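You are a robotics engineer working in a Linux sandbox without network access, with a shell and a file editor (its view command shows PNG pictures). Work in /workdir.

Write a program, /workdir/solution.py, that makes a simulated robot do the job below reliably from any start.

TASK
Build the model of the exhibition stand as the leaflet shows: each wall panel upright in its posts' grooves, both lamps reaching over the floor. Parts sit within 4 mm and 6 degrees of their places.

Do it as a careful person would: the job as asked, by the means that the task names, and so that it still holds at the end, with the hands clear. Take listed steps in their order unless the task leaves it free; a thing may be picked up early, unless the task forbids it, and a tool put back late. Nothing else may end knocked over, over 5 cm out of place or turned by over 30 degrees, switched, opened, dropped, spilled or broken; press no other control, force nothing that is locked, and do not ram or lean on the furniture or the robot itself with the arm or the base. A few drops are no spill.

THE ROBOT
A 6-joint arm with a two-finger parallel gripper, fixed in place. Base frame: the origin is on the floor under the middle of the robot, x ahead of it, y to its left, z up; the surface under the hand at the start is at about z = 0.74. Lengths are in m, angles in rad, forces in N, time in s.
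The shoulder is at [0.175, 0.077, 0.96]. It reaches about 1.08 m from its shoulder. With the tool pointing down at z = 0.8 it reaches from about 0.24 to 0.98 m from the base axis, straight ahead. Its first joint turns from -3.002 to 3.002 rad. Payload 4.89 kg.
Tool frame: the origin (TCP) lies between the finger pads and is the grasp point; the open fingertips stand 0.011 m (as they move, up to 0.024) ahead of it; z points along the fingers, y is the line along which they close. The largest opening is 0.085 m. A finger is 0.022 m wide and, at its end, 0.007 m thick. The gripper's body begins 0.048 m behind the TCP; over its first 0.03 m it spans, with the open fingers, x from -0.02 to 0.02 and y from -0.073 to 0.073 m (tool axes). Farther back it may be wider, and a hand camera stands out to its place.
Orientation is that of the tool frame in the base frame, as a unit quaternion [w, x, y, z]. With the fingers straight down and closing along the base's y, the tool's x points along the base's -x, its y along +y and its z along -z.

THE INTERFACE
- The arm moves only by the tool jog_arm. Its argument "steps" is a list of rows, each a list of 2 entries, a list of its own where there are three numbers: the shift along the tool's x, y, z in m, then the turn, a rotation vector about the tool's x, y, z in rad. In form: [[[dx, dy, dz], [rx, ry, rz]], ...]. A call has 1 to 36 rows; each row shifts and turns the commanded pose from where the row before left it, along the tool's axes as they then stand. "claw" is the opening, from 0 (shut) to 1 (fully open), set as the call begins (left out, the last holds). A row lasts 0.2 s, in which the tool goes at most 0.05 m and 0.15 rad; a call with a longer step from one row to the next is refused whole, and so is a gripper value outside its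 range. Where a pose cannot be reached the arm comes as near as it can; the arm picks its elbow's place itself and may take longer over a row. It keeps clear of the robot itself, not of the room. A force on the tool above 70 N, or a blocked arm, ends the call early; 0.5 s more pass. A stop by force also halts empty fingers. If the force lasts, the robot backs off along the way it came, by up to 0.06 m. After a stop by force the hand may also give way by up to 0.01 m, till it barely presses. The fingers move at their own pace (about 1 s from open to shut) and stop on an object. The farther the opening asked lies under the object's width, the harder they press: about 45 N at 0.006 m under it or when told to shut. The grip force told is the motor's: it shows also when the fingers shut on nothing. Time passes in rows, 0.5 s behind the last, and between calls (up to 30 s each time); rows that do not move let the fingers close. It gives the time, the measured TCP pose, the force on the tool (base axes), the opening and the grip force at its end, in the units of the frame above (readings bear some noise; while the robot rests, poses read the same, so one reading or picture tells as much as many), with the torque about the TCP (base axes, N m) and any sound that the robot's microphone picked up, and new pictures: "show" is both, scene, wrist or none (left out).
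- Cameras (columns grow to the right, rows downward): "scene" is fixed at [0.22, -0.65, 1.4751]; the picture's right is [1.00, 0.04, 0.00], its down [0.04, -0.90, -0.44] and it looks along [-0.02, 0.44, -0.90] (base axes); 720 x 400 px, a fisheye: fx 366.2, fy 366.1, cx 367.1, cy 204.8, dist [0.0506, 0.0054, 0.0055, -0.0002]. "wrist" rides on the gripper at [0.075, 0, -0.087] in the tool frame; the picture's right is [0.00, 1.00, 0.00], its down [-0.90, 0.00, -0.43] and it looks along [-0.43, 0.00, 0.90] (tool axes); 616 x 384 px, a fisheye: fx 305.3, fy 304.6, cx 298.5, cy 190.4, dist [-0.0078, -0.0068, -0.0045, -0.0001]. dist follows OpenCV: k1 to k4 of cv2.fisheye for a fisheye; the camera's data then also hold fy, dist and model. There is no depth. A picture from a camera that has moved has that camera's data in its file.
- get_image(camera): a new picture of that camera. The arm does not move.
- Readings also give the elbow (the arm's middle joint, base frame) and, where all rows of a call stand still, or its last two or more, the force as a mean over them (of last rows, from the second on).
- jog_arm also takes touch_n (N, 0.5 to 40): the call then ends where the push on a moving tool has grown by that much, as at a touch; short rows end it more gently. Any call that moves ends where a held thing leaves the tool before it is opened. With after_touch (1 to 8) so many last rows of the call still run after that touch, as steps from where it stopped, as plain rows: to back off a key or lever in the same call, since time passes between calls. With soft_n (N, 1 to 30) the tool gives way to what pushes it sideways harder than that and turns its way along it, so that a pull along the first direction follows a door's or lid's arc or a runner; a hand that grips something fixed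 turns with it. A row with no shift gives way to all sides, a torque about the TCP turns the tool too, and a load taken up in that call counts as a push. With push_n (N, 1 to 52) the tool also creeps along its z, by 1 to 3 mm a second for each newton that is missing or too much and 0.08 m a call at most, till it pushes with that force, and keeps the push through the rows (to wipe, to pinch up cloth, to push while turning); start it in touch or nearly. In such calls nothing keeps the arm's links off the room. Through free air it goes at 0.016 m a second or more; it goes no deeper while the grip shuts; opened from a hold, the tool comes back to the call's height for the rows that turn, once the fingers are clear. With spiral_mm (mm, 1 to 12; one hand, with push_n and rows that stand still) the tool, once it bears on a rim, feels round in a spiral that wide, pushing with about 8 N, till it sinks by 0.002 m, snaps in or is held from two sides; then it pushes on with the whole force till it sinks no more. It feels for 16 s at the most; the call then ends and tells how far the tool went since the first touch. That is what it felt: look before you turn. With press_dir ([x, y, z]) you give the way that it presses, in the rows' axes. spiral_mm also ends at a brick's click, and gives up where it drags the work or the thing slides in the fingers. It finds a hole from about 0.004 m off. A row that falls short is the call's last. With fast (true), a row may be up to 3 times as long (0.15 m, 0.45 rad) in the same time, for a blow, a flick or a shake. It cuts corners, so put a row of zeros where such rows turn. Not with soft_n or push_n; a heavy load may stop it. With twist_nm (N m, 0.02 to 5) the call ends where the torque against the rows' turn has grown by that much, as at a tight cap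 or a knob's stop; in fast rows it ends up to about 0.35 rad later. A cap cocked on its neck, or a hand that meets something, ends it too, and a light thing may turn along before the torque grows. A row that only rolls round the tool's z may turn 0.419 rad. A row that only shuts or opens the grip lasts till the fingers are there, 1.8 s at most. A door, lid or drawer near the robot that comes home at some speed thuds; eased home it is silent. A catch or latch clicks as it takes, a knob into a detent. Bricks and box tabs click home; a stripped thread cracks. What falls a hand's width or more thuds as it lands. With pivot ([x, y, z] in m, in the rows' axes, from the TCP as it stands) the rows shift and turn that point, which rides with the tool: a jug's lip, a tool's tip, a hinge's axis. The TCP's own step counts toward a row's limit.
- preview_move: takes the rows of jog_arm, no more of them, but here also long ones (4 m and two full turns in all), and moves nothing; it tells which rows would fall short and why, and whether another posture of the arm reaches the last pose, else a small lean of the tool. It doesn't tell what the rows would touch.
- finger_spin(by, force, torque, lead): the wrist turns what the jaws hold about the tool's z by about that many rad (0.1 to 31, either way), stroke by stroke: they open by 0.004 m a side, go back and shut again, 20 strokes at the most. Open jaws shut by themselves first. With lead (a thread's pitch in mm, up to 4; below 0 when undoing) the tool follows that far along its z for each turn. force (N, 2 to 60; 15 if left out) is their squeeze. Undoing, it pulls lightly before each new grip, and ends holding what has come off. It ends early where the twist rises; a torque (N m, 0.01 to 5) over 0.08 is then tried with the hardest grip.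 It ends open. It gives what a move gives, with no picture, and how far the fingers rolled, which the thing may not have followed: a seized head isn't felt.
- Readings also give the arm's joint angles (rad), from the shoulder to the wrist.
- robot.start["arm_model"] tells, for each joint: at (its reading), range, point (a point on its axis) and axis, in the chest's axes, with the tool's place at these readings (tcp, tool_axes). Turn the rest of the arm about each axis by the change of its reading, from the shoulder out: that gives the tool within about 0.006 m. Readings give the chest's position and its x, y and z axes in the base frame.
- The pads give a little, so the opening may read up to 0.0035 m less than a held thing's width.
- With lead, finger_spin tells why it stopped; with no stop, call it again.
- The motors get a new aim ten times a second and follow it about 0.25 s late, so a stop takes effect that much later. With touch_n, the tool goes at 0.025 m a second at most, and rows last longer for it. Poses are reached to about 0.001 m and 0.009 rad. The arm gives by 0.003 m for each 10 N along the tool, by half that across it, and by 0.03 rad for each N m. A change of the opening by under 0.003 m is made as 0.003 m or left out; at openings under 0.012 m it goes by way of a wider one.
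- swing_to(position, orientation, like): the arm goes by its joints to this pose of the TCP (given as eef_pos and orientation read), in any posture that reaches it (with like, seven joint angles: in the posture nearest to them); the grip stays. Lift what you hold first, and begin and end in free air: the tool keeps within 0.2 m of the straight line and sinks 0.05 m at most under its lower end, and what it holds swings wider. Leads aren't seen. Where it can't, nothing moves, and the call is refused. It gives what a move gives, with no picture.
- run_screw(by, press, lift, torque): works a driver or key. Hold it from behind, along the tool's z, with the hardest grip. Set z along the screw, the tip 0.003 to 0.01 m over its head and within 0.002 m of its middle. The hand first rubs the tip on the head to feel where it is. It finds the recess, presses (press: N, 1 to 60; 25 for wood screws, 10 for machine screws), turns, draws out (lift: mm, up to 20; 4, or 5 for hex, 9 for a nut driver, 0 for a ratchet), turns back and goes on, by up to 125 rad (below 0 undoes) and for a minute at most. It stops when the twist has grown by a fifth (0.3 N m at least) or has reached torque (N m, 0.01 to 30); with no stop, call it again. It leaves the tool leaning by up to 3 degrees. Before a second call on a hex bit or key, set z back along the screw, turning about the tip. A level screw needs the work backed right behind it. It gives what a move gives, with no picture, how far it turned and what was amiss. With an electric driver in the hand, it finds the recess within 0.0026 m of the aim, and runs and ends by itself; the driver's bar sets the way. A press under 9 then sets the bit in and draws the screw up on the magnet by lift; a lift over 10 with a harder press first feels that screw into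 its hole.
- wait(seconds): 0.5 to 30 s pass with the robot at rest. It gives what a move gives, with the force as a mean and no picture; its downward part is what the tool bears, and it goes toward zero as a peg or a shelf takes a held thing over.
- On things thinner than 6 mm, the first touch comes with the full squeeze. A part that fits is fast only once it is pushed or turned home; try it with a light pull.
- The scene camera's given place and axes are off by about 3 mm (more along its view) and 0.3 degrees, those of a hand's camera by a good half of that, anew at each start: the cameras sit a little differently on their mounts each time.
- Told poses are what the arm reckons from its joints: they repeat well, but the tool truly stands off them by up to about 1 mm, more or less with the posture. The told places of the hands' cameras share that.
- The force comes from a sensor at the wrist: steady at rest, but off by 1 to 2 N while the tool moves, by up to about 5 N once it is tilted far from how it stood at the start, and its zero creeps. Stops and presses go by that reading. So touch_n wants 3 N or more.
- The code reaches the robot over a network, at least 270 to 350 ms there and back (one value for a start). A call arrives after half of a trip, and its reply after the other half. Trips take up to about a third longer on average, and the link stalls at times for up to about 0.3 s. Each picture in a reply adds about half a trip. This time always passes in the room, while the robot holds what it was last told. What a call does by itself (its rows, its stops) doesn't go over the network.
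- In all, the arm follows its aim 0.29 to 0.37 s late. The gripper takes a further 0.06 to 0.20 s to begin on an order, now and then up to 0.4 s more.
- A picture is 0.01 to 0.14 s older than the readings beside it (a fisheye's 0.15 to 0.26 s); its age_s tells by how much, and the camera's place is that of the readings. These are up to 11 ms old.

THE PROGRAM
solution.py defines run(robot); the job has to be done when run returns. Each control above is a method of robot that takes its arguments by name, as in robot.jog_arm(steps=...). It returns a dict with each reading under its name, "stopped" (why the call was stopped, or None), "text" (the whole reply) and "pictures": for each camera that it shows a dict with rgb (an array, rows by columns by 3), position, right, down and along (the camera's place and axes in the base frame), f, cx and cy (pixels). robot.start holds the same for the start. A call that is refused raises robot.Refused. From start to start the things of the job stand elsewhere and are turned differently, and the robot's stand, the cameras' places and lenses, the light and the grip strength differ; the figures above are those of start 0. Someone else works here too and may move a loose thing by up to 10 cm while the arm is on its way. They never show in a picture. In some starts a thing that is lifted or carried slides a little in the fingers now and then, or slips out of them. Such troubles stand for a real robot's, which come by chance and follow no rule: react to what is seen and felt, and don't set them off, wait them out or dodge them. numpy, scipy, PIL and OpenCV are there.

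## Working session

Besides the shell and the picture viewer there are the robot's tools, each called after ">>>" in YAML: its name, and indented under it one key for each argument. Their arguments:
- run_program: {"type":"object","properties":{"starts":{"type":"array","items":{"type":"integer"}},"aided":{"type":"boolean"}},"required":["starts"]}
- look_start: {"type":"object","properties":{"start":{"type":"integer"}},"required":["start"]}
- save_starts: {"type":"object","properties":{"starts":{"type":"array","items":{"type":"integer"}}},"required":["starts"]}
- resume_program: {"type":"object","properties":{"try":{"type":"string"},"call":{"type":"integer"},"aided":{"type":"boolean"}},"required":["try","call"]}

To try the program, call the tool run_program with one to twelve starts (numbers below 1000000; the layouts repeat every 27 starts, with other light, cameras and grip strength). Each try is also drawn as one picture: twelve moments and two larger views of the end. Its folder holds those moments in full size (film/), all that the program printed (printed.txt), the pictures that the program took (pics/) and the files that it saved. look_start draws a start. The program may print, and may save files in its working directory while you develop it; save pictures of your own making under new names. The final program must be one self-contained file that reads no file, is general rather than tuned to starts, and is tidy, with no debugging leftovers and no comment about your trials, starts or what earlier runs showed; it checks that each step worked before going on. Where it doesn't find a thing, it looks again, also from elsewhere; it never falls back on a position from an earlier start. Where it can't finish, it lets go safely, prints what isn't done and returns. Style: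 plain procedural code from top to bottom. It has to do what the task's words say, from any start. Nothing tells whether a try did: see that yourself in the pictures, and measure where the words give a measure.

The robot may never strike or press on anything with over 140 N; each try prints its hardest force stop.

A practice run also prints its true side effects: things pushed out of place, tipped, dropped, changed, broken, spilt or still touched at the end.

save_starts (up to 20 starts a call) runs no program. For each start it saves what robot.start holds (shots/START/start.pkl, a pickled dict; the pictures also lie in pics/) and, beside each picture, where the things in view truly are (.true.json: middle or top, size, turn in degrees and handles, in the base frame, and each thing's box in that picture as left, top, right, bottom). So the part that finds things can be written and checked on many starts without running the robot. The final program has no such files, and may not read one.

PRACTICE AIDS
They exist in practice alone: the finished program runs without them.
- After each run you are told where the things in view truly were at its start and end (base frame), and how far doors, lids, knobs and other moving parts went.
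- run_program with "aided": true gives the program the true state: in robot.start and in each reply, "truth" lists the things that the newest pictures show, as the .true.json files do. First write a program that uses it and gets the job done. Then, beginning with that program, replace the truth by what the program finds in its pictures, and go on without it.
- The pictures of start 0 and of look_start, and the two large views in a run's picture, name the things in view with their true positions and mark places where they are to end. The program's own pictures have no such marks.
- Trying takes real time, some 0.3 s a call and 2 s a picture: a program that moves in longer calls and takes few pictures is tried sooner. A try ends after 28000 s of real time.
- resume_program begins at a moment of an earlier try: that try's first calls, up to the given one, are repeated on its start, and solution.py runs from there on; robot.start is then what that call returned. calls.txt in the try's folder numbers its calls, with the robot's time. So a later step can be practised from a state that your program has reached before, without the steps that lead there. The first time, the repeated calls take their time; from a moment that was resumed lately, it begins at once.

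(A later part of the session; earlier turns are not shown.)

>>> run_program:
  starts: [412,413,414,415,416,417,418,419,420,421,422,423]

```text
start 412: the program ran to its end; ended at 1043 s after 374 calls; force stops 0; side effects: none; picture: runs/042_start412/film.png
truly, at the start (base frame, m): model floor middle [0.41, 0.591, 0.754], turned -43.0 degrees; grooved post middle [0.562, 0.449, 0.821], turned -45.0 degrees; grooved post middle [0.598, 0.414, 0.821], turned -45.0 degrees; grooved post middle [0.598, 0.484, 0.821], turned -45.0 degrees; grooved post middle [0.633, 0.449, 0.821], turned -45.0 degrees; grooved post middle [0.633, 0.52, 0.821], turned -45.0 degrees; grooved post middle [0.668, 0.484, 0.821], turned -45.0 degrees; white wall panel middle [0.1, 0.765, 0.804], turned -45.0 degrees; orange wall panel middle [0.143, 0.807, 0.804], turned -45.0 degrees; teal wall panel middle [0.185, 0.85, 0.804], turned -45.0 degrees; purple wall panel middle [0.225, 0.89, 0.804], turned -45.0 degrees; model counter middle [0.414, 0.34, 0.766], turned -102.0 degrees; model plinth middle [0.7, 0.364, 0.765], turned 140.0 degrees; model tower middle [0.479, 0.285, 0.778], turned 159.0 degrees; model table middle [0.74, 0.421, 0.769], turned -5.0 degrees; fascia beam middle [0.209, 0.538, 0.751], turned -46.0 degrees
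truly, at the end (base frame, m): model floor middle [0.41, 0.591, 0.754], turned -43.0 degrees; grooved post middle [0.574, 0.563, 0.823], turned 46.0 degrees; grooved post middle [0.447, 0.429, 0.823], turned 46.0 degrees; grooved post middle [0.507, 0.626, 0.823], turned -43.0 degrees; grooved post middle [0.247, 0.619, 0.823], turned -43.0 degrees; grooved post middle [0.373, 0.752, 0.823], turned -43.0 degrees; grooved post middle [0.44, 0.689, 0.823], turned -43.0 degrees; white wall panel middle [0.473, 0.657, 0.828], turned -43.0 degrees; orange wall panel middle [0.54, 0.595, 0.828], turned 137.0 degrees; teal wall panel middle [0.407, 0.72, 0.828], turned -44.0 degrees; purple wall panel middle [0.31, 0.685, 0.828], turned -133.0 degrees; model counter middle [0.43, 0.51, 0.788], turned 137.0 degrees; model plinth middle [0.369, 0.678, 0.787], turned -44.0 degrees; model tower middle [0.496, 0.557, 0.8], turned 47.0 degrees; model table middle [0.353, 0.596, 0.791], turned 5.0 degrees; fascia beam middle [0.347, 0.524, 0.9], turned -43.0 degrees
Trouble: the beam slipped out of the fingers.
The stand is built.

start 413: the program ran to its end; ended at 893 s after 320 calls; force stops 0; side effects: none; picture: runs/042_start413/film.png
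truly, at the start (base frame, m): model floor middle [0.477, 0.55, 0.754], turned -42.0 degrees; grooved post middle [0.633, 0.379, 0.821], turned -45.0 degrees; grooved post middle [0.668, 0.343, 0.821], turned -45.0 degrees; grooved post middle [0.668, 0.414, 0.821], turned -45.0 degrees; grooved post middle [0.703, 0.379, 0.821], turned -45.0 degrees; grooved post middle [0.703, 0.449, 0.821], turned -45.0 degrees; grooved post middle [0.739, 0.414, 0.821], turned -45.0 degrees; white wall panel middle [0.171, 0.694, 0.804], turned -45.0 degrees; orange wall panel middle [0.213, 0.737, 0.804], turned -45.0 degrees; teal wall panel middle [0.256, 0.779, 0.804], turned -45.0 degrees; purple wall panel middle [0.295, 0.819, 0.804], turned -45.0 degrees; model counter middle [0.577, 0.236, 0.766], turned 82.0 degrees; model plinth middle [0.833, 0.564, 0.765], turned 53.0 degrees; model tower middle [0.774, 0.322, 0.778], turned -122.0 degrees; model table middle [0.817, 0.281, 0.769], turned 131.0 degrees; fascia beam middle [0.329, 0.439, 0.751], turned 134.0 degrees
truly, at the end (base frame, m): model floor middle [0.477, 0.55, 0.754], turned -42.0 degrees; grooved post middle [0.573, 0.588, 0.823], turned 48.0 degrees; grooved post middle [0.518, 0.389, 0.823], turned 48.0 degrees; grooved post middle [0.641, 0.527, 0.823], turned -42.0 degrees; grooved post middle [0.313, 0.574, 0.823], turned -42.0 degrees; grooved post middle [0.435, 0.711, 0.823], turned -42.0 degrees; grooved post middle [0.504, 0.649, 0.823], turned -42.0 degrees; white wall panel middle [0.538, 0.619, 0.828], turned 138.0 degrees; orange wall panel middle [0.606, 0.558, 0.828], turned 138.0 degrees; teal wall panel middle [0.47, 0.679, 0.828], turned -42.0 degrees; purple wall panel middle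 [0.374, 0.642, 0.828], turned -132.0 degrees; model counter middle [0.499, 0.47, 0.788], turned -42.0 degrees; model plinth middle [0.433, 0.636, 0.787], turned 48.0 degrees; model tower middle [0.564, 0.519, 0.8], turned 138.0 degrees; model table middle [0.42, 0.554, 0.791], turned -177.0 degrees; fascia beam middle [0.416, 0.481, 0.9], turned 138.0 degrees
The stand is built.

start 414: the program ran to its end; ended at 957 s after 323 calls; force stops 0; side effects: none; picture: runs/042_start414/film.png
truly, at the start (base frame, m): model floor middle [0.494, 0.64, 0.754], turned 147.0 degrees; grooved post middle [0.633, 0.449, 0.821], turned -45.0 degrees; grooved post middle [0.668, 0.414, 0.821], turned -45.0 degrees; grooved post middle [0.668, 0.484, 0.821], turned -45.0 degrees; grooved post middle [0.704, 0.449, 0.821], turned -45.0 degrees; grooved post middle [0.704, 0.52, 0.821], turned -45.0 degrees; grooved post middle [0.739, 0.484, 0.821], turned -45.0 degrees; white wall panel middle [0.171, 0.765, 0.804], turned -45.0 degrees; orange wall panel middle [0.213, 0.807, 0.804], turned -45.0 degrees; teal wall panel middle [0.256, 0.85, 0.804], turned -45.0 degrees; purple wall panel middle [0.296, 0.89, 0.804], turned -45.0 degrees; model counter middle [0.522, 0.345, 0.766], turned -93.0 degrees; model plinth middle [0.943, 0.462, 0.765], turned -134.0 degrees; model tower middle [0.672, 0.151, 0.778], turned -2.0 degrees; model table middle [0.747, 0.373, 0.769], turned 102.0 degrees; fascia beam middle [0.196, 0.623, 0.751], turned -41.0 degrees
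truly, at the end (base frame, m): model floor middle [0.494, 0.64, 0.754], turned 147.0 degrees; grooved post middle [0.328, 0.639, 0.823], turned -123.0 degrees; grooved post middle [0.405, 0.589, 0.823], turned 57.0 degrees; grooved post middle [0.558, 0.487, 0.823], turned -33.0 degrees; grooved post middle [0.481, 0.538, 0.823], turned -33.0 degrees; grooved post middle [0.66, 0.641, 0.823], turned -33.0 degrees; grooved post middle [0.429, 0.793, 0.823], turned -33.0 degrees; white wall panel middle [0.443, 0.563, 0.828], turned 147.0 degrees; orange wall panel middle [0.338, 0.656, 0.828], turned -172.0 degrees; teal wall panel middle [0.519, 0.513, 0.828], turned 147.0 degrees; purple wall panel middle [0.296, 0.89, 0.804], turned -45.0 degrees; model counter middle [0.46, 0.716, 0.788], turned 146.0 degrees; model plinth middle [0.549, 0.561, 0.787], turned -123.0 degrees; model tower middle [0.404, 0.657, 0.8], turned 57.0 degrees; model table middle [0.551, 0.644, 0.791], turned 104.0 degrees; fascia beam middle [0.196, 0.623, 0.751], turned -41.0 degrees
Trouble: the post slipped out of the fingers.
Trouble: the post was not where it had been.
Trouble: the orange panel slipped out of the fingers.
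Trouble: there is no way to bring the orange panel to its place.
Trouble: there is no way to bring the orange panel to its place.
Trouble: there is no way to bring the orange panel to its place.
Trouble: there is no way to bring the orange panel to its place.
Trouble: there is no way to bring the orange panel to its place.
Not done: orange panel, purple panel, lamp, lamp, beam.

start 415: the program ran to its end; ended at 1027 s after 354 calls; force stops 0; side effects: none; picture: runs/042_start415/film.png
truly, at the start (base frame, m): model floor middle [0.515, 0.424, 0.754], turned -38.0 degrees; grooved post middle [0.704, 0.237, 0.821], turned -45.0 degrees; grooved post middle [0.739, 0.202, 0.821], turned -45.0 degrees; grooved post middle [0.739, 0.272, 0.821], turned -45.0 degrees; grooved post middle [0.774, 0.237, 0.821], turned -45.0 degrees; grooved post middle [0.774, 0.308, 0.821], turned -45.0 degrees; grooved post middle [0.81, 0.272, 0.821], turned -45.0 degrees; white wall panel middle [0.242, 0.553, 0.804], turned -45.0 degrees; orange wall panel middle [0.284, 0.595, 0.804], turned -45.0 degrees; teal wall panel middle [0.327, 0.638, 0.804], turned -45.0 degrees; purple wall panel middle [0.366, 0.677, 0.804], turned -45.0 degrees; model counter middle [0.712, 0.093, 0.766], turned 141.0 degrees; model plinth middle [0.679, 0.542, 0.765], turned 141.0 degrees; model tower middle [0.779, 0.42, 0.778], turned -175.0 degrees; model table middle [0.879, 0.133, 0.769], turned -1.0 degrees; fascia beam middle [0.342, 0.325, 0.751], turned -41.0 degrees
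truly, at the end (base frame, m): model floor middle [0.515, 0.424, 0.754], turned -38.0 degrees; grooved post middle [0.462, 0.581, 0.823], turned 52.0 degrees; grooved post middle [0.349, 0.436, 0.823], turned 52.0 degrees; grooved post middle [0.535, 0.525, 0.823], turned -38.0 degrees; grooved post middle [0.568, 0.267, 0.823], turned -38.0 degrees; grooved post middle [0.68, 0.413, 0.823], turned -37.0 degrees; grooved post middle [0.607, 0.469, 0.823], turned -38.0 degrees; white wall panel middle [0.571, 0.498, 0.828], turned 142.0 degrees; orange wall panel middle [0.643, 0.441, 0.828], turned -38.0 degrees; teal wall panel middle [0.498, 0.554, 0.828], turned 142.0 degrees; purple wall panel middle [0.406, 0.509, 0.828], turned 52.0 degrees; model counter middle [0.543, 0.346, 0.788], turned -38.0 degrees; model plinth middle [0.465, 0.507, 0.787], turned 52.0 degrees; model tower middle [0.604, 0.4, 0.8], turned -128.0 degrees; model table middle [0.458, 0.424, 0.791], turned 20.0 degrees; fascia beam middle [0.459, 0.351, 0.9], turned -38.0 degrees
Trouble: the counter slipped out of the fingers.
The stand is built.

start 416: the program ran to its end; ended at 1051 s after 361 calls; force stops 0; side effects: none; picture: runs/042_start416/film.png
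truly, at the start (base frame, m): model floor middle [0.525, 0.555, 0.754], turned -49.0 degrees; grooved post middle [0.704, 0.378, 0.821], turned -45.0 degrees; grooved post middle [0.739, 0.343, 0.821], turned -45.0 degrees; grooved post middle [0.739, 0.414, 0.821], turned -45.0 degrees; grooved post middle [0.774, 0.378, 0.821], turned -45.0 degrees; grooved post middle [0.774, 0.449, 0.821], turned -45.0 degrees; grooved post middle [0.81, 0.414, 0.821], turned -45.0 degrees; white wall panel middle [0.242, 0.694, 0.804], turned -45.0 degrees; orange wall panel middle [0.284, 0.737, 0.804], turned -45.0 degrees; teal wall panel middle [0.327, 0.779, 0.804], turned -45.0 degrees; purple wall panel middle [0.366, 0.819, 0.804], turned -45.0 degrees; model counter middle [0.87, 0.497, 0.766], turned -40.0 degrees; model plinth middle [0.764, 0.119, 0.765], turned 95.0 degrees; model tower middle [0.757, 0.213, 0.778], turned 110.0 degrees; model table middle [0.865, 0.145, 0.769], turned 168.0 degrees; fascia beam middle [0.542, 0.312, 0.751], turned 135.0 degrees
truly, at the end (base frame, m): model floor middle [0.525, 0.555, 0.754], turned -49.0 degrees; grooved post middle [0.685, 0.511, 0.823], turned 41.0 degrees; grooved post middle [0.546, 0.391, 0.823], turned 41.0 degrees; grooved post middle [0.625, 0.581, 0.823], turned -49.0 degrees; grooved post middle [0.366, 0.6, 0.823], turned -49.0 degrees; grooved post middle [0.505, 0.72, 0.823], turned -49.0 degrees; grooved post middle [0.565, 0.65, 0.823], turned -49.0 degrees; white wall panel middle [0.595, 0.616, 0.828], turned 130.0 degrees; orange wall panel middle [0.655, 0.546, 0.828], turned 131.0 degrees; teal wall panel middle [0.535, 0.685, 0.828], turned -50.0 degrees; purple wall panel middle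 [0.435, 0.659, 0.828], turned -139.0 degrees; model counter middle [0.537, 0.473, 0.788], turned 131.0 degrees; model plinth middle [0.493, 0.646, 0.787], turned 131.0 degrees; model tower middle [0.607, 0.514, 0.8], turned -140.0 degrees; model table middle [0.469, 0.566, 0.791], turned -154.0 degrees; fascia beam middle [0.456, 0.495, 0.9], turned -49.0 degrees
Trouble: the lamp was not where it had been.
The stand is built.

start 417: the program ran to its end; ended at 963 s after 337 calls; force stops 0; side effects: none; picture: runs/042_start417/film.png
truly, at the start (base frame, m): model floor middle [0.561, 0.52, 0.754], turned 141.0 degrees; grooved post middle [0.703, 0.379, 0.821], turned -45.0 degrees; grooved post middle [0.739, 0.343, 0.821], turned -45.0 degrees; grooved post middle [0.739, 0.414, 0.821], turned -45.0 degrees; grooved post middle [0.774, 0.379, 0.821], turned -45.0 degrees; grooved post middle [0.774, 0.449, 0.821], turned -45.0 degrees; grooved post middle [0.809, 0.414, 0.821], turned -45.0 degrees; white wall panel middle [0.242, 0.694, 0.804], turned -45.0 degrees; orange wall panel middle [0.284, 0.737, 0.804], turned -45.0 degrees; teal wall panel middle [0.326, 0.779, 0.804], turned -45.0 degrees; purple wall panel middle [0.366, 0.819, 0.804], turned -45.0 degrees; model counter middle [0.623, 0.211, 0.766], turned 24.0 degrees; model plinth middle [0.716, 0.2, 0.765], turned -117.0 degrees; model tower middle [0.862, 0.215, 0.778], turned -33.0 degrees; fascia beam middle [0.407, 0.413, 0.751], turned -51.0 degrees; model lamp middle [0.871, 0.465, 0.751], turned 76.0 degrees
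truly, at the end (base frame, m): model floor middle [0.561, 0.52, 0.754], turned 141.0 degrees; grooved post middle [0.539, 0.42, 0.823], turned 51.0 degrees; grooved post middle [0.467, 0.477, 0.823], turned 51.0 degrees; grooved post middle [0.611, 0.362, 0.823], turned -39.0 degrees; grooved post middle [0.396, 0.534, 0.823], turned -39.0 degrees; grooved post middle [0.726, 0.506, 0.823], turned -39.0 degrees; grooved post middle [0.51, 0.678, 0.823], turned -39.0 degrees; white wall panel middle [0.503, 0.449, 0.828], turned 142.0 degrees; orange wall panel middle [0.431, 0.506, 0.828], turned 141.0 degrees; teal wall panel middle [0.575, 0.392, 0.828], turned 141.0 degrees; purple wall panel middle [0.669, 0.435, 0.828], turned -129.0 degrees; model counter middle [0.534, 0.599, 0.788], turned -39.0 degrees; model plinth middle [0.61, 0.437, 0.787], turned 141.0 degrees; model tower middle [0.472, 0.546, 0.8], turned -39.0 degrees; model table middle [0.617, 0.519, 0.791], turned 38.0 degrees; fascia beam middle [0.618, 0.592, 0.9], turned 141.0 degrees
The stand is built.

start 418: the program ran to its end; ended at 953 s after 349 calls; force stops 0; side effects: none; picture: runs/042_start418/film.png
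truly, at the start (base frame, m): model floor middle [0.524, 0.663, 0.754], turned 122.0 degrees; grooved post middle [0.668, 0.485, 0.821], turned -45.0 degrees; grooved post middle [0.703, 0.449, 0.821], turned -45.0 degrees; grooved post middle [0.703, 0.52, 0.821], turned -45.0 degrees; grooved post middle [0.739, 0.485, 0.821], turned -45.0 degrees; grooved post middle [0.739, 0.555, 0.821], turned -45.0 degrees; grooved post middle [0.774, 0.52, 0.821], turned -45.0 degrees; white wall panel middle [0.206, 0.8, 0.804], turned -45.0 degrees; orange wall panel middle [0.249, 0.843, 0.804], turned -45.0 degrees; teal wall panel middle [0.291, 0.885, 0.804], turned -45.0 degrees; purple wall panel middle [0.331, 0.925, 0.804], turned -45.0 degrees; model counter middle [0.779, 0.208, 0.766], turned 50.0 degrees; model plinth middle [0.569, 0.321, 0.765], turned -143.0 degrees; model tower middle [0.579, 0.393, 0.778], turned -97.0 degrees; model table middle [0.732, 0.303, 0.769], turned 3.0 degrees; fascia beam middle [0.345, 0.539, 0.751], turned 124.0 degrees
truly, at the end (base frame, m): model floor middle [0.524, 0.663, 0.754], turned 122.0 degrees; grooved post middle [0.528, 0.829, 0.823], turned -58.0 degrees; grooved post middle [0.675, 0.595, 0.823], turned -58.0 degrees; grooved post middle [0.372, 0.731, 0.823], turned -58.0 degrees; grooved post middle [0.421, 0.653, 0.823], turned -58.0 degrees; grooved post middle [0.47, 0.575, 0.823], turned 32.0 degrees; grooved post middle [0.519, 0.497, 0.823], turned -58.0 degrees; white wall panel middle [0.445, 0.615, 0.828], turned -58.0 degrees; orange wall panel middle [0.396, 0.693, 0.828], turned -58.0 degrees; teal wall panel middle [0.494, 0.536, 0.828], turned -58.0 degrees; purple wall panel middle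 [0.597, 0.546, 0.828], turned -148.0 degrees; model counter middle [0.525, 0.746, 0.788], turned 122.0 degrees; model plinth middle [0.542, 0.569, 0.787], turned -58.0 degrees; model tower middle [0.449, 0.717, 0.8], turned -58.0 degrees; model table middle [0.577, 0.643, 0.791], turned 38.0 degrees; fascia beam middle [0.602, 0.712, 0.9], turned -58.0 degrees
The stand is built.

start 419: the program ran to its end; ended at 962 s after 336 calls; force stops 0; side effects: none; picture: runs/042_start419/film.png
truly, at the start (base frame, m): model floor middle [0.532, 0.538, 0.754], turned -53.0 degrees; grooved post middle [0.704, 0.378, 0.821], turned -45.0 degrees; grooved post middle [0.739, 0.343, 0.821], turned -45.0 degrees; grooved post middle [0.739, 0.414, 0.821], turned -45.0 degrees; grooved post middle [0.774, 0.378, 0.821], turned -45.0 degrees; grooved post middle [0.774, 0.449, 0.821], turned -45.0 degrees; grooved post middle [0.81, 0.414, 0.821], turned -45.0 degrees; white wall panel middle [0.242, 0.694, 0.804], turned -45.0 degrees; orange wall panel middle [0.284, 0.737, 0.804], turned -45.0 degrees; teal wall panel middle [0.327, 0.779, 0.804], turned -45.0 degrees; purple wall panel middle [0.366, 0.819, 0.804], turned -45.0 degrees; model counter middle [0.712, 0.236, 0.766], turned -149.0 degrees; model plinth middle [0.61, 0.266, 0.765], turned 156.0 degrees; model tower middle [0.826, 0.497, 0.778], turned 103.0 degrees; model table middle [0.611, 0.2, 0.769], turned -45.0 degrees; fascia beam middle [0.375, 0.444, 0.751], turned -47.0 degrees
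truly, at the end (base frame, m): model floor middle [0.532, 0.538, 0.754], turned -53.0 degrees; grooved post middle [0.688, 0.483, 0.823], turned 36.0 degrees; grooved post middle [0.54, 0.373, 0.823], turned 37.0 degrees; grooved post middle [0.633, 0.557, 0.823], turned -53.0 degrees; grooved post middle [0.375, 0.594, 0.823], turned -53.0 degrees; grooved post middle [0.523, 0.704, 0.823], turned -53.0 degrees; grooved post middle [0.578, 0.63, 0.823], turned -54.0 degrees; white wall panel middle [0.606, 0.594, 0.828], turned -53.0 degrees; orange wall panel middle [0.66, 0.52, 0.828], turned 127.0 degrees; teal wall panel middle [0.551, 0.667, 0.828], turned -53.0 degrees; purple wall panel middle [0.449, 0.649, 0.828], turned -143.0 degrees; model counter middle [0.537, 0.455, 0.788], turned 127.0 degrees; model plinth middle [0.506, 0.631, 0.787], turned -53.0 degrees; model tower middle [0.61, 0.491, 0.8], turned 127.0 degrees; model table middle [0.476, 0.554, 0.791], turned -10.0 degrees; fascia beam middle [0.458, 0.484, 0.9], turned -53.0 degrees
The stand is built.

start 420: the program ran to its end; ended at 747 s after 231 calls; force stops 0; side effects: none; picture: runs/042_start420/film.png
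truly, at the start (base frame, m): model floor middle [0.449, 0.577, 0.754], turned -47.0 degrees; grooved post middle [0.598, 0.414, 0.821], turned -45.0 degrees; grooved post middle [0.633, 0.378, 0.821], turned -45.0 degrees; grooved post middle [0.633, 0.449, 0.821], turned -45.0 degrees; grooved post middle [0.668, 0.414, 0.821], turned -45.0 degrees; grooved post middle [0.668, 0.484, 0.821], turned -45.0 degrees; grooved post middle [0.704, 0.449, 0.821], turned -45.0 degrees; white wall panel middle [0.136, 0.73, 0.804], turned -45.0 degrees; orange wall panel middle [0.178, 0.772, 0.804], turned -45.0 degrees; teal wall panel middle [0.221, 0.815, 0.804], turned -45.0 degrees; purple wall panel middle [0.26, 0.854, 0.804], turned -45.0 degrees; model counter middle [0.525, 0.33, 0.766], turned 91.0 degrees; model plinth middle [0.73, 0.346, 0.765], turned -64.0 degrees; model tower middle [0.78, 0.493, 0.778], turned 136.0 degrees; model table middle [0.864, 0.548, 0.769], turned -41.0 degrees; fascia beam middle [0.283, 0.501, 0.751], turned -40.0 degrees
truly, at the end (base frame, m): model floor middle [0.449, 0.577, 0.754], turned -47.0 degrees; grooved post middle [0.468, 0.248, 0.817], turned 14.0 degrees; grooved post middle [0.565, 0.286, 0.817], turned 9.0 degrees; grooved post middle [0.722, 0.153, 0.817], turned -89.0 degrees; grooved post middle [0.72, -0.003, 0.817], turned -104.0 degrees; grooved post middle [0.397, 0.334, 0.817], turned -66.0 degrees; grooved post middle [0.757, 0.068, 0.817], turned -9.0 degrees; white wall panel middle [0.136, 0.73, 0.804], turned -45.0 degrees; orange wall panel middle [0.178, 0.772, 0.804], turned -45.0 degrees; teal wall panel middle [0.221, 0.815, 0.804], turned -45.0 degrees; purple wall panel middle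 [0.26, 0.854, 0.804], turned -45.0 degrees; model counter middle [0.463, 0.496, 0.788], turned -47.0 degrees; model plinth middle [0.414, 0.667, 0.787], turned 132.0 degrees; model tower middle [0.532, 0.538, 0.8], turned -137.0 degrees; model table middle [0.846, 0.588, 0.756], turned 113.0 degrees; fascia beam middle [0.283, 0.501, 0.751], turned -40.0 degrees
Trouble: the plinth slipped out of the fingers.
Trouble: the table slipped out of the fingers.
Trouble: the post slipped out of the fingers.
Trouble: there is no way to bring the table to its place.
Trouble: there is no way to bring the table to its place.
Trouble: there is no way to bring the table to its place.
Trouble: there is no way to bring the table to its place.
Trouble: there is no way to bring the table to its place.
Not done: table, post, post, post, post, post, post, teal panel, white panel, orange panel, purple panel, lamp, lamp, beam.

start 421: the program ran to its end; ended at 1232 s after 404 calls; force stops 0; side effects: none; picture: runs/042_start421/film.png
truly, at the start (base frame, m): model floor middle [0.692, -0.348, 0.754], turned 45.0 degrees; grooved post middle [0.52, -0.491, 0.821], turned -135.0 degrees; grooved post middle [0.484, -0.527, 0.821], turned -135.0 degrees; grooved post middle [0.555, -0.527, 0.821], turned -135.0 degrees; grooved post middle [0.52, -0.562, 0.821], turned -135.0 degrees; grooved post middle [0.591, -0.562, 0.821], turned -135.0 degrees; grooved post middle [0.555, -0.597, 0.821], turned -135.0 degrees; white wall panel middle [0.836, -0.029, 0.804], turned -135.0 degrees; orange wall panel middle [0.878, -0.072, 0.804], turned -135.0 degrees; teal wall panel middle [0.921, -0.114, 0.804], turned -135.0 degrees; purple wall panel middle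 [0.96, -0.154, 0.804], turned -135.0 degrees; model counter middle [0.622, -0.592, 0.766], turned -116.0 degrees; model plinth middle [0.373, -0.456, 0.765], turned 167.0 degrees; model tower middle [0.443, -0.71, 0.778], turned -45.0 degrees; model table middle [0.476, -0.421, 0.769], turned 38.0 degrees; fascia beam middle [0.635, -0.134, 0.751], turned 38.0 degrees
truly, at the end (base frame, m): model floor middle [0.691, -0.348, 0.754], turned 45.0 degrees; grooved post middle [0.724, -0.185, 0.823], turned 135.0 degrees; grooved post middle [0.594, -0.316, 0.823], turned 45.0 degrees; grooved post middle [0.659, -0.251, 0.823], turned 45.0 degrees; grooved post middle [0.529, -0.381, 0.823], turned 135.0 degrees; grooved post middle [0.854, -0.315, 0.823], turned -45.0 degrees; grooved post middle [0.659, -0.511, 0.823], turned 45.0 degrees; white wall panel middle [0.626, -0.284, 0.828], turned -135.0 degrees; orange wall panel middle [0.692, -0.218, 0.828], turned -135.0 degrees; teal wall panel middle [0.561, -0.349, 0.828], turned 46.0 degrees; purple wall panel middle [0.594, -0.445, 0.828], turned 135.0 degrees; model counter middle [0.772, -0.33, 0.788], turned 45.0 degrees; model plinth middle [0.603, -0.387, 0.787], turned 135.0 degrees; model tower middle [0.727, -0.263, 0.8], turned -45.0 degrees; model table middle [0.684, -0.404, 0.791], turned -7.0 degrees; fascia beam middle [0.757, -0.413, 0.9], turned 45.0 degrees
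Trouble: the plinth was not where it had been.
Trouble: the post slipped out of the fingers.
Trouble: the post slipped out of the fingers.
Trouble: the post slipped out of the fingers.
Trouble: the beam slipped out of the fingers.
Trouble: the beam slipped out of the fingers.
The stand is built.

start 422: the program ran to its end; ended at 1158 s after 383 calls; force stops 0; side effects: none; picture: runs/042_start422/film.png
truly, at the start (base frame, m): model floor middle [0.47, 0.698, 0.754], turned -39.0 degrees; grooved post middle [0.633, 0.52, 0.821], turned -45.0 degrees; grooved post middle [0.668, 0.484, 0.821], turned -45.0 degrees; grooved post middle [0.668, 0.555, 0.821], turned -45.0 degrees; grooved post middle [0.704, 0.52, 0.821], turned -45.0 degrees; grooved post middle [0.704, 0.59, 0.821], turned -45.0 degrees; grooved post middle [0.739, 0.555, 0.821], turned -45.0 degrees; white wall panel middle [0.171, 0.836, 0.804], turned -45.0 degrees; orange wall panel middle [0.213, 0.878, 0.804], turned -45.0 degrees; teal wall panel middle [0.256, 0.921, 0.804], turned -45.0 degrees; purple wall panel middle [0.296, 0.96, 0.804], turned -45.0 degrees; model counter middle [0.808, 0.522, 0.766], turned -91.0 degrees; model plinth middle [0.479, 0.43, 0.765], turned -119.0 degrees; model tower middle [0.577, 0.407, 0.778], turned 104.0 degrees; model table middle [0.705, 0.282, 0.769], turned 48.0 degrees; fascia beam middle [0.312, 0.596, 0.751], turned 144.0 degrees
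truly, at the end (base frame, m): model floor middle [0.449, 0.665, 0.754], turned -38.0 degrees; grooved post middle [0.5, 0.507, 0.823], turned 52.0 degrees; grooved post middle [0.283, 0.678, 0.823], turned 52.0 degrees; grooved post middle [0.542, 0.708, 0.823], turned -38.0 degrees; grooved post middle [0.614, 0.652, 0.823], turned -38.0 degrees; grooved post middle [0.397, 0.822, 0.823], turned -38.0 degrees; grooved post middle [0.469, 0.765, 0.823], turned -38.0 degrees; white wall panel middle [0.506, 0.737, 0.828], turned 142.0 degrees; orange wall panel middle [0.579, 0.68, 0.828], turned 142.0 degrees; teal wall panel middle [0.434, 0.794, 0.828], turned -38.0 degrees; purple wall panel middle [0.341, 0.751, 0.828], turned -128.0 degrees; model counter middle [0.476, 0.586, 0.788], turned 142.0 degrees; model plinth middle [0.399, 0.748, 0.787], turned 142.0 degrees; model tower middle [0.537, 0.639, 0.8], turned 52.0 degrees; model table middle [0.392, 0.665, 0.791], turned 93.0 degrees; fascia beam middle [0.392, 0.592, 0.9], turned -38.0 degrees
The stand is built.

start 423: the program ran to its end; ended at 989 s after 332 calls; force stops 0; side effects: none; picture: runs/042_start423/film.png
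truly, at the start (base frame, m): model floor middle [0.509, 0.613, 0.754], turned -44.0 degrees; grooved post middle [0.703, 0.449, 0.821], turned -45.0 degrees; grooved post middle [0.739, 0.414, 0.821], turned -45.0 degrees; grooved post middle [0.739, 0.485, 0.821], turned -45.0 degrees; grooved post middle [0.774, 0.449, 0.821], turned -45.0 degrees; grooved post middle [0.774, 0.52, 0.821], turned -45.0 degrees; grooved post middle [0.809, 0.485, 0.821], turned -45.0 degrees; white wall panel middle [0.241, 0.765, 0.804], turned -45.0 degrees; orange wall panel middle [0.284, 0.808, 0.804], turned -45.0 degrees; teal wall panel middle [0.326, 0.85, 0.804], turned -45.0 degrees; purple wall panel middle [0.366, 0.89, 0.804], turned -45.0 degrees; model counter middle [0.841, 0.365, 0.766], turned -97.0 degrees; model plinth middle [0.525, 0.354, 0.765], turned -165.0 degrees; model tower middle [0.782, 0.61, 0.778], turned 64.0 degrees; model table middle [0.661, 0.282, 0.769], turned 18.0 degrees; fascia beam middle [0.339, 0.562, 0.751], turned -45.0 degrees
truly, at the end (base frame, m): model floor middle [0.509, 0.613, 0.754], turned -44.0 degrees; grooved post middle [0.672, 0.585, 0.823], turned 46.0 degrees; grooved post middle [0.605, 0.648, 0.823], turned 46.0 degrees; grooved post middle [0.472, 0.775, 0.823], turned -44.0 degrees; grooved post middle [0.539, 0.711, 0.823], turned -43.0 degrees; grooved post middle [0.345, 0.641, 0.823], turned 46.0 degrees; grooved post middle [0.545, 0.451, 0.823], turned -43.0 degrees; white wall panel middle [0.572, 0.68, 0.828], turned 137.0 degrees; orange wall panel middle [0.639, 0.617, 0.828], turned 136.0 degrees; teal wall panel middle [0.505, 0.743, 0.828], turned -43.0 degrees; purple wall panel middle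 [0.409, 0.709, 0.828], turned -133.0 degrees; model counter middle [0.528, 0.532, 0.788], turned 136.0 degrees; model plinth middle [0.467, 0.7, 0.787], turned -44.0 degrees; model tower middle [0.594, 0.58, 0.8], turned 136.0 degrees; model table middle [0.452, 0.618, 0.791], turned 58.0 degrees; fascia beam middle [0.446, 0.546, 0.9], turned 136.0 degrees
The stand is built.
```

```bash
cd /workdir/dev && cp -r src src_bak_042; grep -v "^\[[0-9]*\]   best\|steer" ../runs/042_start420/log.txt | cut -c1-200 | tail -120
```

```text
[31]   confirm plinth 1 0.72 [-0.03  0.49 -0.07] [0.84 0.21 0.07]
[35]   took 22.0 [0.   1.08 1.07] [ 0.26 -0.    0.  ]
[35]   SET_DOWN plinth [720.8 177.3 740. ] yaw 5.2 tilt [0. 0.]
[39]   hold 0.64 [-0.48  0.42  0.29] [ 0.03 -0.13  0.09]
[44]   POKE plinth True [ 0.35  0.12 -0.88] [0.31 0.41 0.01] [0.8, -3.0, -4.9]
[46]   confirm plinth 1 0.65 [-0.06  1.14 -1.27] [-0.01 -0.   -2.08]
[46] ===== ['plinth'] held None doubt [] 724 s
[47]   plan plinth 0.0 [-0.    0.   43.87] [  0. 180.   0.] 0.04
[48]   confirm plinth 1 0.61 [ 0.65 -0.99  0.31] [-0.01  0.01  3.34]
[52]   took 22.0 [-0.1   0.    0.18] [0.   0.01 0.  ]
[55]   hold 0.62 [ 0.22  0.42 -0.86] [ 0.09  0.05 -0.04]
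[55]   floor True 0.96 [-0.13  0.41  0.15] [ 0.05  0.01 -0.05]
[58]   POKE plinth True [ 0.29  0.08 -0.25] [ 0.04 -0.14 -0.28] [-0.1, 0.5, 0.6]
[60]   floor True 0.95 [ 0.17 -0.16 -0.11] [-0.03  0.01  0.01]
[60]   confirm plinth 1 0.74 [-0.11  0.1  -0.11] [ 0.23  0.43 -0.73]
[60] ===== ['tower'] held None doubt [] 758 s
[61]   plan tower 0.2 [-0.    0.   67.51] [  0. 180.   0.] 0.046
[62]   confirm tower 1 0.94 [ 0.63 -0.37 -0.59] [-0.04  0.04  0.06]
[66]   took 27.9 [0.37 0.   0.79] [ 0.  -0.1  0. ]
[69]   hold 0.74 [-0.24  0.39  0.4 ] [ 0.09  0.06 -0.03]
[69]   floor True 0.94 [-0.14  0.09  0.2 ] [-0.04  0.01  0.03]
[75]   POKE tower True [ 0.94 -0.28 -0.98] [ 0.38 -0.49 -0.11] [0.3, 1.0, 0.4]
[77]   floor True 0.96 [ 0.2   0.19 -0.12] [ 0.06 -0.04  0.02]
[77]   confirm tower 1 0.89 [ 0.03  0.03 -1.1 ] [0.07 0.23 0.5 ]
[77] ===== ['table'] held None doubt [] 797 s
[78]   plan table 1.0 [-1.81 -1.05 58.49] [-40.27 150.31   8.93] 0.052
[79]   confirm table 1 0.87 [ 0.18  0.12 -1.11] [ 0.01 -0.05 -1.17]
[83]   took 33.2 [-0.34 -0.2   0.75] [-0.  0.  0.]
[84]    STOPPED stopped in row 7: the held thing left the tool; the commanded pose is now the measured one [2.2, -1.3, -0.7] 0.0
[84]    SOUND heard: thud
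[84]   TROUBLE in do_next the table slipped out of the fingers
[84] ===== ['table'] held table doubt [] 817 s
[84] ===== ['table'] held None doubt ['table'] 817 s
[86]   confirm table 2 0.09 [0.83 3.21 0.58] [-0.    0.    0.35]
[86] ===== ['table'] held None doubt [] 843 s
[87]   plan counter 0.3 [ 0.   -0.   58.47] [-180.    0.    0.] 0.046
[88]   confirm counter 1 0.82 [ 0.23 -0.45 -0.82] [-0.02  0.05 -0.01]
[92]   took 27.5 [ 0.93 -0.    0.69] [-0.   -0.18  0.  ]
[95]   hold 0.85 [-0.68  0.41 -0.19] [ 0.26  0.28 -0.08]
[95]   floor True 0.96 [-0.67 -0.3   0.01] [0.03 0.03 0.06]
[100]   POKE counter True [-0.01 -0.22 -0.17] [0.31 0.17 0.  ] [-0.3, 0.4, 1.0]
[102]   floor True 0.98 [ 0.25  0.31 -0.1 ] [-0.06 -0.09 -0.06]
[102]   confirm counter 1 0.74 [ 0.26 -0.15 -0.22] [0.33 0.12 0.1 ]
[102] ===== ['table'] held None doubt [] 886 s
[103]   plan post 1.8 [ -0.   -0.  145.1] [-127.28  127.28    0.  ] 0.033
[104]   confirm post 1 0.71 [-0.44 -0.41 -0.14] [-0.23  0.06  0.62]
[108]   took 16.1 [0.   0.87 0.88] [ 0.13 -0.    0.  ]
[108]   SET_DOWN post [720.8  -2.7 740. ] yaw -103.7 tilt [0. 0.]
[111]   hold 0.8 [0.67 0.56 1.19] [ 0.13 -0.07  0.01]
[116]   POKE post True [0.15 0.06 0.12] [ 0.32 -0.24 -0.17] [-0.7, 0.5, 0.4]
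[118]   confirm post 1 0.73 [0.58 0.08 0.09] [ 0.21 -0.23 -2.31]
[118] ===== ['table'] held None doubt [] 969 s
[119]   plan post 0.0 [ -0.   -0.  145.1] [-127.28  127.28    0.  ] 0.033
[120]   confirm post 1 0.69 [ 0.22 -0.59  0.21] [-0.19 -0.26 -0.63]
[124]   took 16.1 [-0.   -0.77  0.41] [-0.02  0.    0.  ]
[124]   SET_DOWN post [720.8 153.3 740. ] yaw -88.5 tilt [0. 0.]
[127]   hold 0.8 [ 0.23  0.36 -0.57] [-0.16  0.18  0.  ]
[133]   POKE post True [ 0.19  0.89 -0.19] [ 0.49  0.49 -0.23] [-0.1, 0.3, -0.1]
[135]   confirm post 1 0.76 [0.58 0.3  0.46] [-0.03 -0.16 -0.34]
[135] ===== ['table'] held None doubt [] 1006 s
[136]   plan post 0.1 [ -0.    0.  145.1] [  0. 180.   0.] 0.033
[137]   confirm post 1 0.78 [-0.04  0.75  0.  ] [ 0.3  -0.05  0.7 ]
[141]   took 16.1 [-0.07  0.    0.58] [ 0.   -0.19  0.  ]
[141]   SET_DOWN post [468.8 249.3 740. ] yaw 14.3 tilt [0. 0.]
[144]   hold 0.68 [-0.35  0.44 -0.43] [0.34 0.08 0.02]
[150]   POKE post True [-0.79 -0.71 -0.34] [-0.61  0.5  -0.07] [-0.5, 0.4, 0.1]
[152]   confirm post 1 0.85 [-1.28 -0.74 -0.46] [-0.08 -0.   -0.53]
[152] ===== ['table'] held None doubt [] 1041 s
[153]   plan post 0.1 [ -0.    0.  145.1] [  0. 180.   0.] 0.033
[154]   confirm post 1 0.73 [0.1  0.68 0.02] [ 0.3   0.04 -0.07]
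[158]   took 16.1 [0.48 0.   0.76] [ 0.   -0.11  0.  ]
[158]   SET_DOWN post [564.8 285.3 740. ] yaw 8.8 tilt [0. 0.]
[161]   hold 0.81 [ 0.06  0.66 -0.44] [ 0.43  0.16 -0.01]
[167]   POKE post True [ 0.28  0.05 -0.06] [-0.35 -0.41 -0.2 ] [0.1, -0.3, -0.7]
[169]   confirm post 1 0.81 [-0.28  0.27  0.15] [-0.15  0.06 -0.12]
[169] ===== ['table'] held None doubt [] 1075 s
[170]   plan post 0.1 [ -0.    0.  145.1] [  0. 180.   0.] 0.033
[171]   confirm post 1 0.68 [0.12 0.25 0.05] [0.18 0.03 0.13]
[175]   took 16.1 [0.72 0.   0.73] [ 0.   -0.19  0.  ]
[175]   SET_DOWN post [732.8 237.3 740. ] yaw 6.7 tilt [0. 0.]
[178]   hold 0.87 [ 0.02  0.56 -0.66] [0.43 0.07 0.03]
[184]   POKE post True [0.73 0.37 0.04] [ 0.65  0.61 -0.18] [-0.7, 0.4, -0.6]
[186]   confirm post 1 0.74 [0.12 0.2  0.41] [-0.13  0.06  0.84]
[186] ===== ['table'] held None doubt [] 1115 s
[187]   plan post 0.1 [ -0.    0.  145.1] [  0. 180.   0.] 0.033
[188]   confirm post 1 0.73 [0.13 0.37 0.19] [ 0.2 -0.  -0.4]
[192]   took 16.1 [0.08 0.   0.7 ] [0.   0.06 0.  ]
[192]   SET_DOWN post [756.8  69.3 740. ] yaw -8.7 tilt [0. 0.]
[195]   hold 0.83 [ 0.06  0.56 -0.7 ] [0.37 0.19 0.01]
[201]   POKE post True [-0.31 -0.75 -0.15] [ 0.38 -0.49 -0.19] [-0.3, -0.1, -0.6]
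[203]   confirm post 1 0.75 [-0.56 -0.5   0.19] [0.01 0.08 0.29]
[203] ===== ['table'] held None doubt [] 1149 s
[204]   plan post 0.0 [ -0.    0.  145.1] [  0. 180.   0.] 0.033
[205]   confirm post 1 0.82 [-0.1  -0.24  0.05] [-0.17 -0.08 -1.46]
[209]   took 16.1 [0.8  0.   1.33] [ 0.   -0.16  0.  ]
[209]   SET_DOWN post [588.8 153.3 740. ] yaw 12.6 tilt [0. 0.]
[210]    STOPPED stopped in row 4: the held thing left the tool; the commanded pose is now the measured one [-0.2, -0.2, -1.0] 0.0
[210]   TROUBLE in do_next the post slipped out of the fingers
[210] ===== ['table'] held post doubt [] 1164 s
[210] ===== ['table'] held None doubt ['post'] 1164 s
[213]   confirm post 3 0.7 [ 1.91  0.14 -1.5 ] [ 0.18 -0.04  4.19]
[213] ===== ['table'] held None doubt [] 1171 s
[214]   plan post 0.2 [ -0.   -0.  145.1] [-127.28  127.28    0.  ] 0.033
[215]   confirm post 1 0.73 [-0.58  0.37  0.46] [ 0.26  0.04 -0.05]
[219]   took 16.1 [0.   0.09 0.38] [-0.04  0.    0.  ]
[219]   SET_DOWN post [396.8 333.3 740. ] yaw -66.1 tilt [0. 0.]
[222]   hold 0.82 [-0.13  0.59 -0.22] [ 0.4  -0.02  0.01]
[228]   POKE post True [-0.8   0.33  0.06] [ 0.84  0.35 -0.04] [-0.1, 0.1, -0.1]
[230]   confirm post 1 0.82 [-0.87 -0.04 -0.16] [ 0.09 -0.02 -0.41]
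[230] ===== ['table'] held None doubt [] 1209 s
[230]   TROUBLE in do_next there is no way to bring the table to its place
[230] ===== ['table'] held None doubt [] 1211 s
[230]   TROUBLE in do_next there is no way to bring the table to its place
[230] ===== ['table'] held None doubt [] 1214 s
[230]   TROUBLE in do_next there is no way to bring the table to its place
[230] ===== ['table'] held None doubt [] 1216 s
[230]   TROUBLE in do_next there is no way to bring the table to its place
[230] ===== ['table'] held None doubt [] 1218 s
[230]   TROUBLE in do_next there is no way to bring the table to its place
[231] END 1225
```

View /workdir/runs/042_start420/film.png

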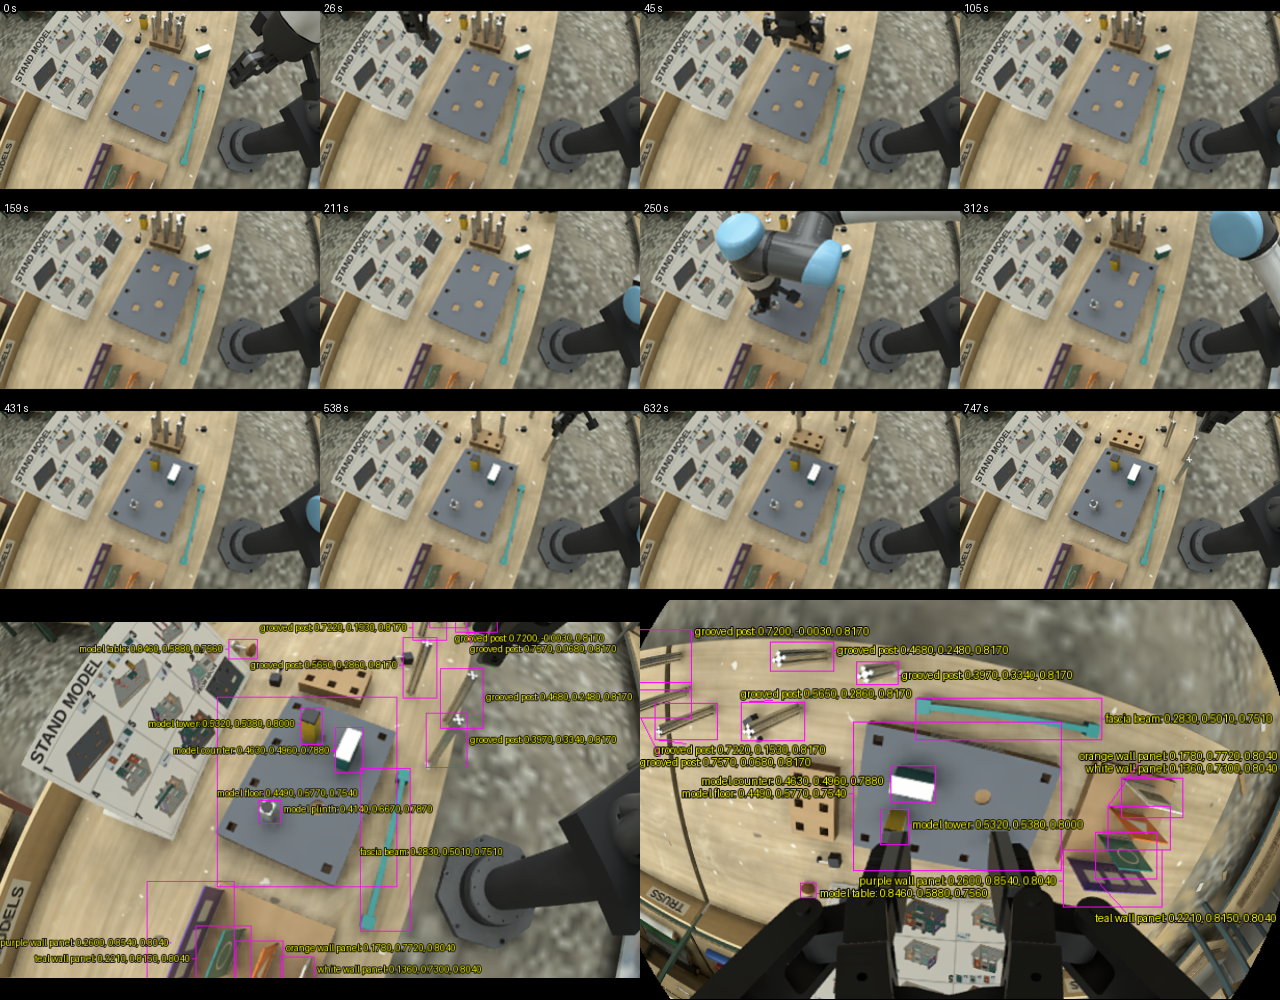

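```bash
cd /workdir/dev && grep -v "^\[[0-9]*\]   best\|steer" ../runs/042_start414/log.txt | cut -c1-200 | tail -32; grep -n "" ../runs/042_start414/jogs.txt | tail -14 | cut -c1-220
```

```text
[294] ===== ['orange panel'] held None doubt [] 1168 s
[295]   plan orange panel 0.3 [  0.    -0.   106.07] [-180.    0.    0.] 0.021
[296]   confirm orange panel 1 0.89 [-0.61  0.24  0.09] [0.15 0.17 0.53]
[300]   took 4.1 [ 1.44 -0.    1.44] [-0.   -0.17  0.  ]
[301]    STOPPED stopped in row 28: the held thing left the tool; the commanded pose is now the measured one [-0.8, -0.3, -0.5] 0.0
[301]    SOUND heard: thud
[301]   TROUBLE in do_next the orange panel slipped out of the fingers
[301] ===== ['orange panel'] held orange panel doubt [] 1183 s
[301] ===== ['orange panel'] held None doubt ['orange panel'] 1183 s
[304]   confirm orange panel 3 0.41 [ 0.63 -4.75 -1.15] [-1.62  0.41  0.32]
[304] ===== ['orange panel'] held None doubt [] 1209 s
[305]   plan white panel 0.2 [  0.    -0.   106.07] [-180.    0.    0.] 0.021
[306]   confirm white panel 1 0.94 [-0.28  0.71  0.34] [ 0.4  -0.1  -0.56]
[310]   took 2.7 [ 2.14 -0.    0.27] [-0.   -0.43  0.  ]
[313]   hold 0.9 [0.19 0.6  0.03] [ 0.06  0.19 -0.2 ]
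[313]   floor True 0.87 [-0.19  0.04  0.17] [-0.   -0.05  0.06]
[313]   seat [ 0.17 -0.23 -0.  ] [0. 0. 0.]
[317]   hold 0.8 [-0.15 -0.03  0.14] [-0.04 -0.09  0.02]
[320]   POKE white panel True [-0.76 -0.04 -0.03] [ 0.24 -0.06  0.26] [-0.3, -0.4, 0.4]
[322]   floor True 0.89 [-0.27  0.02 -0.18] [0.06 0.06 0.04]
[322]   confirm white panel 1 0.86 [ 3.1  -0.49 -0.43] [ 0.06  0.23 -0.02]
[322] ===== ['orange panel'] held None doubt [] 1263 s
[322]   TROUBLE in do_next there is no way to bring the orange panel to its place
[322] ===== ['orange panel'] held None doubt [] 1265 s
[322]   TROUBLE in do_next there is no way to bring the orange panel to its place
[322] ===== ['orange panel'] held None doubt [] 1266 s
[322]   TROUBLE in do_next there is no way to bring the orange panel to its place
[322] ===== ['orange panel'] held None doubt [] 1267 s
[322]   TROUBLE in do_next there is no way to bring the orange panel to its place
[322] ===== ['orange panel'] held None doubt [] 1268 s
[322]   TROUBLE in do_next there is no way to bring the orange panel to its place
[323] END 1273
294:310 4 {} [0.1715, 0.7672, 0.8781] [-0.9, -0.7, -0.8] [0.1, -0.15, 0.03] 0.0027 
295:311 32 {} [0.4551, 0.5785, 1.0644] [-0.1, -0.5, -0.3] [0.08, -0.04, 0.05] 0.0027 
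296:312 10 {'touch_n': 5} [0.4549, 0.5788, 1.0252] [-0.3, -0.5, -0.5] [0.08, -0.03, 0.05] 0.0027 
297:313 4 {'show': 'wrist'} [0.4549, 0.5787, 1.0255] [0.0, -0.4, -0.3] [0.05, 0.0, 0.05] 0.0027 
298:314 6 {'touch_n': 5} [0.4447, 0.5624, 1.0148] [-0.3, -0.3, -0.3] [0.07, -0.05, 0.05] 0.0027 
299:315 1 {} [0.4445, 0.5624, 1.0092] [-0.4, -0.5, -0.4] [0.08, -0.07, 0.06] 0.0027 
300:316 8 {'touch_n': 4} [0.4446, 0.5623, 1.0011] [0.1, -0.4, -0.5] [0.05, -0.01, 0.06] 0.0027 
301:317 4 {'show': 'wrist'} [0.4446, 0.5623, 1.0012] [0.1, -0.2, -0.2] [0.03, 0.01, 0.06] 0.0027 
302:318 36 {'touch_n': 7} [0.445, 0.5624, 0.8938] [-0.2, -0.9, -0.2] [0.14, -0.03, 0.08] 0.0027 
303:319 5 {'touch_n': 7} [0.4452, 0.5622, 0.8789] [-0.3, -0.6, -0.6] [0.08, -0.05, 0.06] 0.0027 
304:320 25 {'touch_n': 8} [0.4449, 0.5622, 0.8745] [-0.3, -0.4, 0.4] [0.04, -0.08, 0.06] 0.0027 stopped in row 10: the force on the tool changed by as much 
305:321 1 {'claw': 0.24705882352941178} [0.445, 0.5622, 0.8745] [-0.3, -0.2, 0.0] [0.04, -0.06, 0.05] 0.0207 
306:322 9 {'show': 'wrist'} [0.4446, 0.5618, 0.9241] [-0.5, -0.6, -0.9] [0.07, -0.08, 0.04] 0.0207 
307:323 16 {} [0.4011, 0.4982, 1.1495] [-0.1, -0.5, -0.4] [0.07, -0.01, 0.03] 0.0207 
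```

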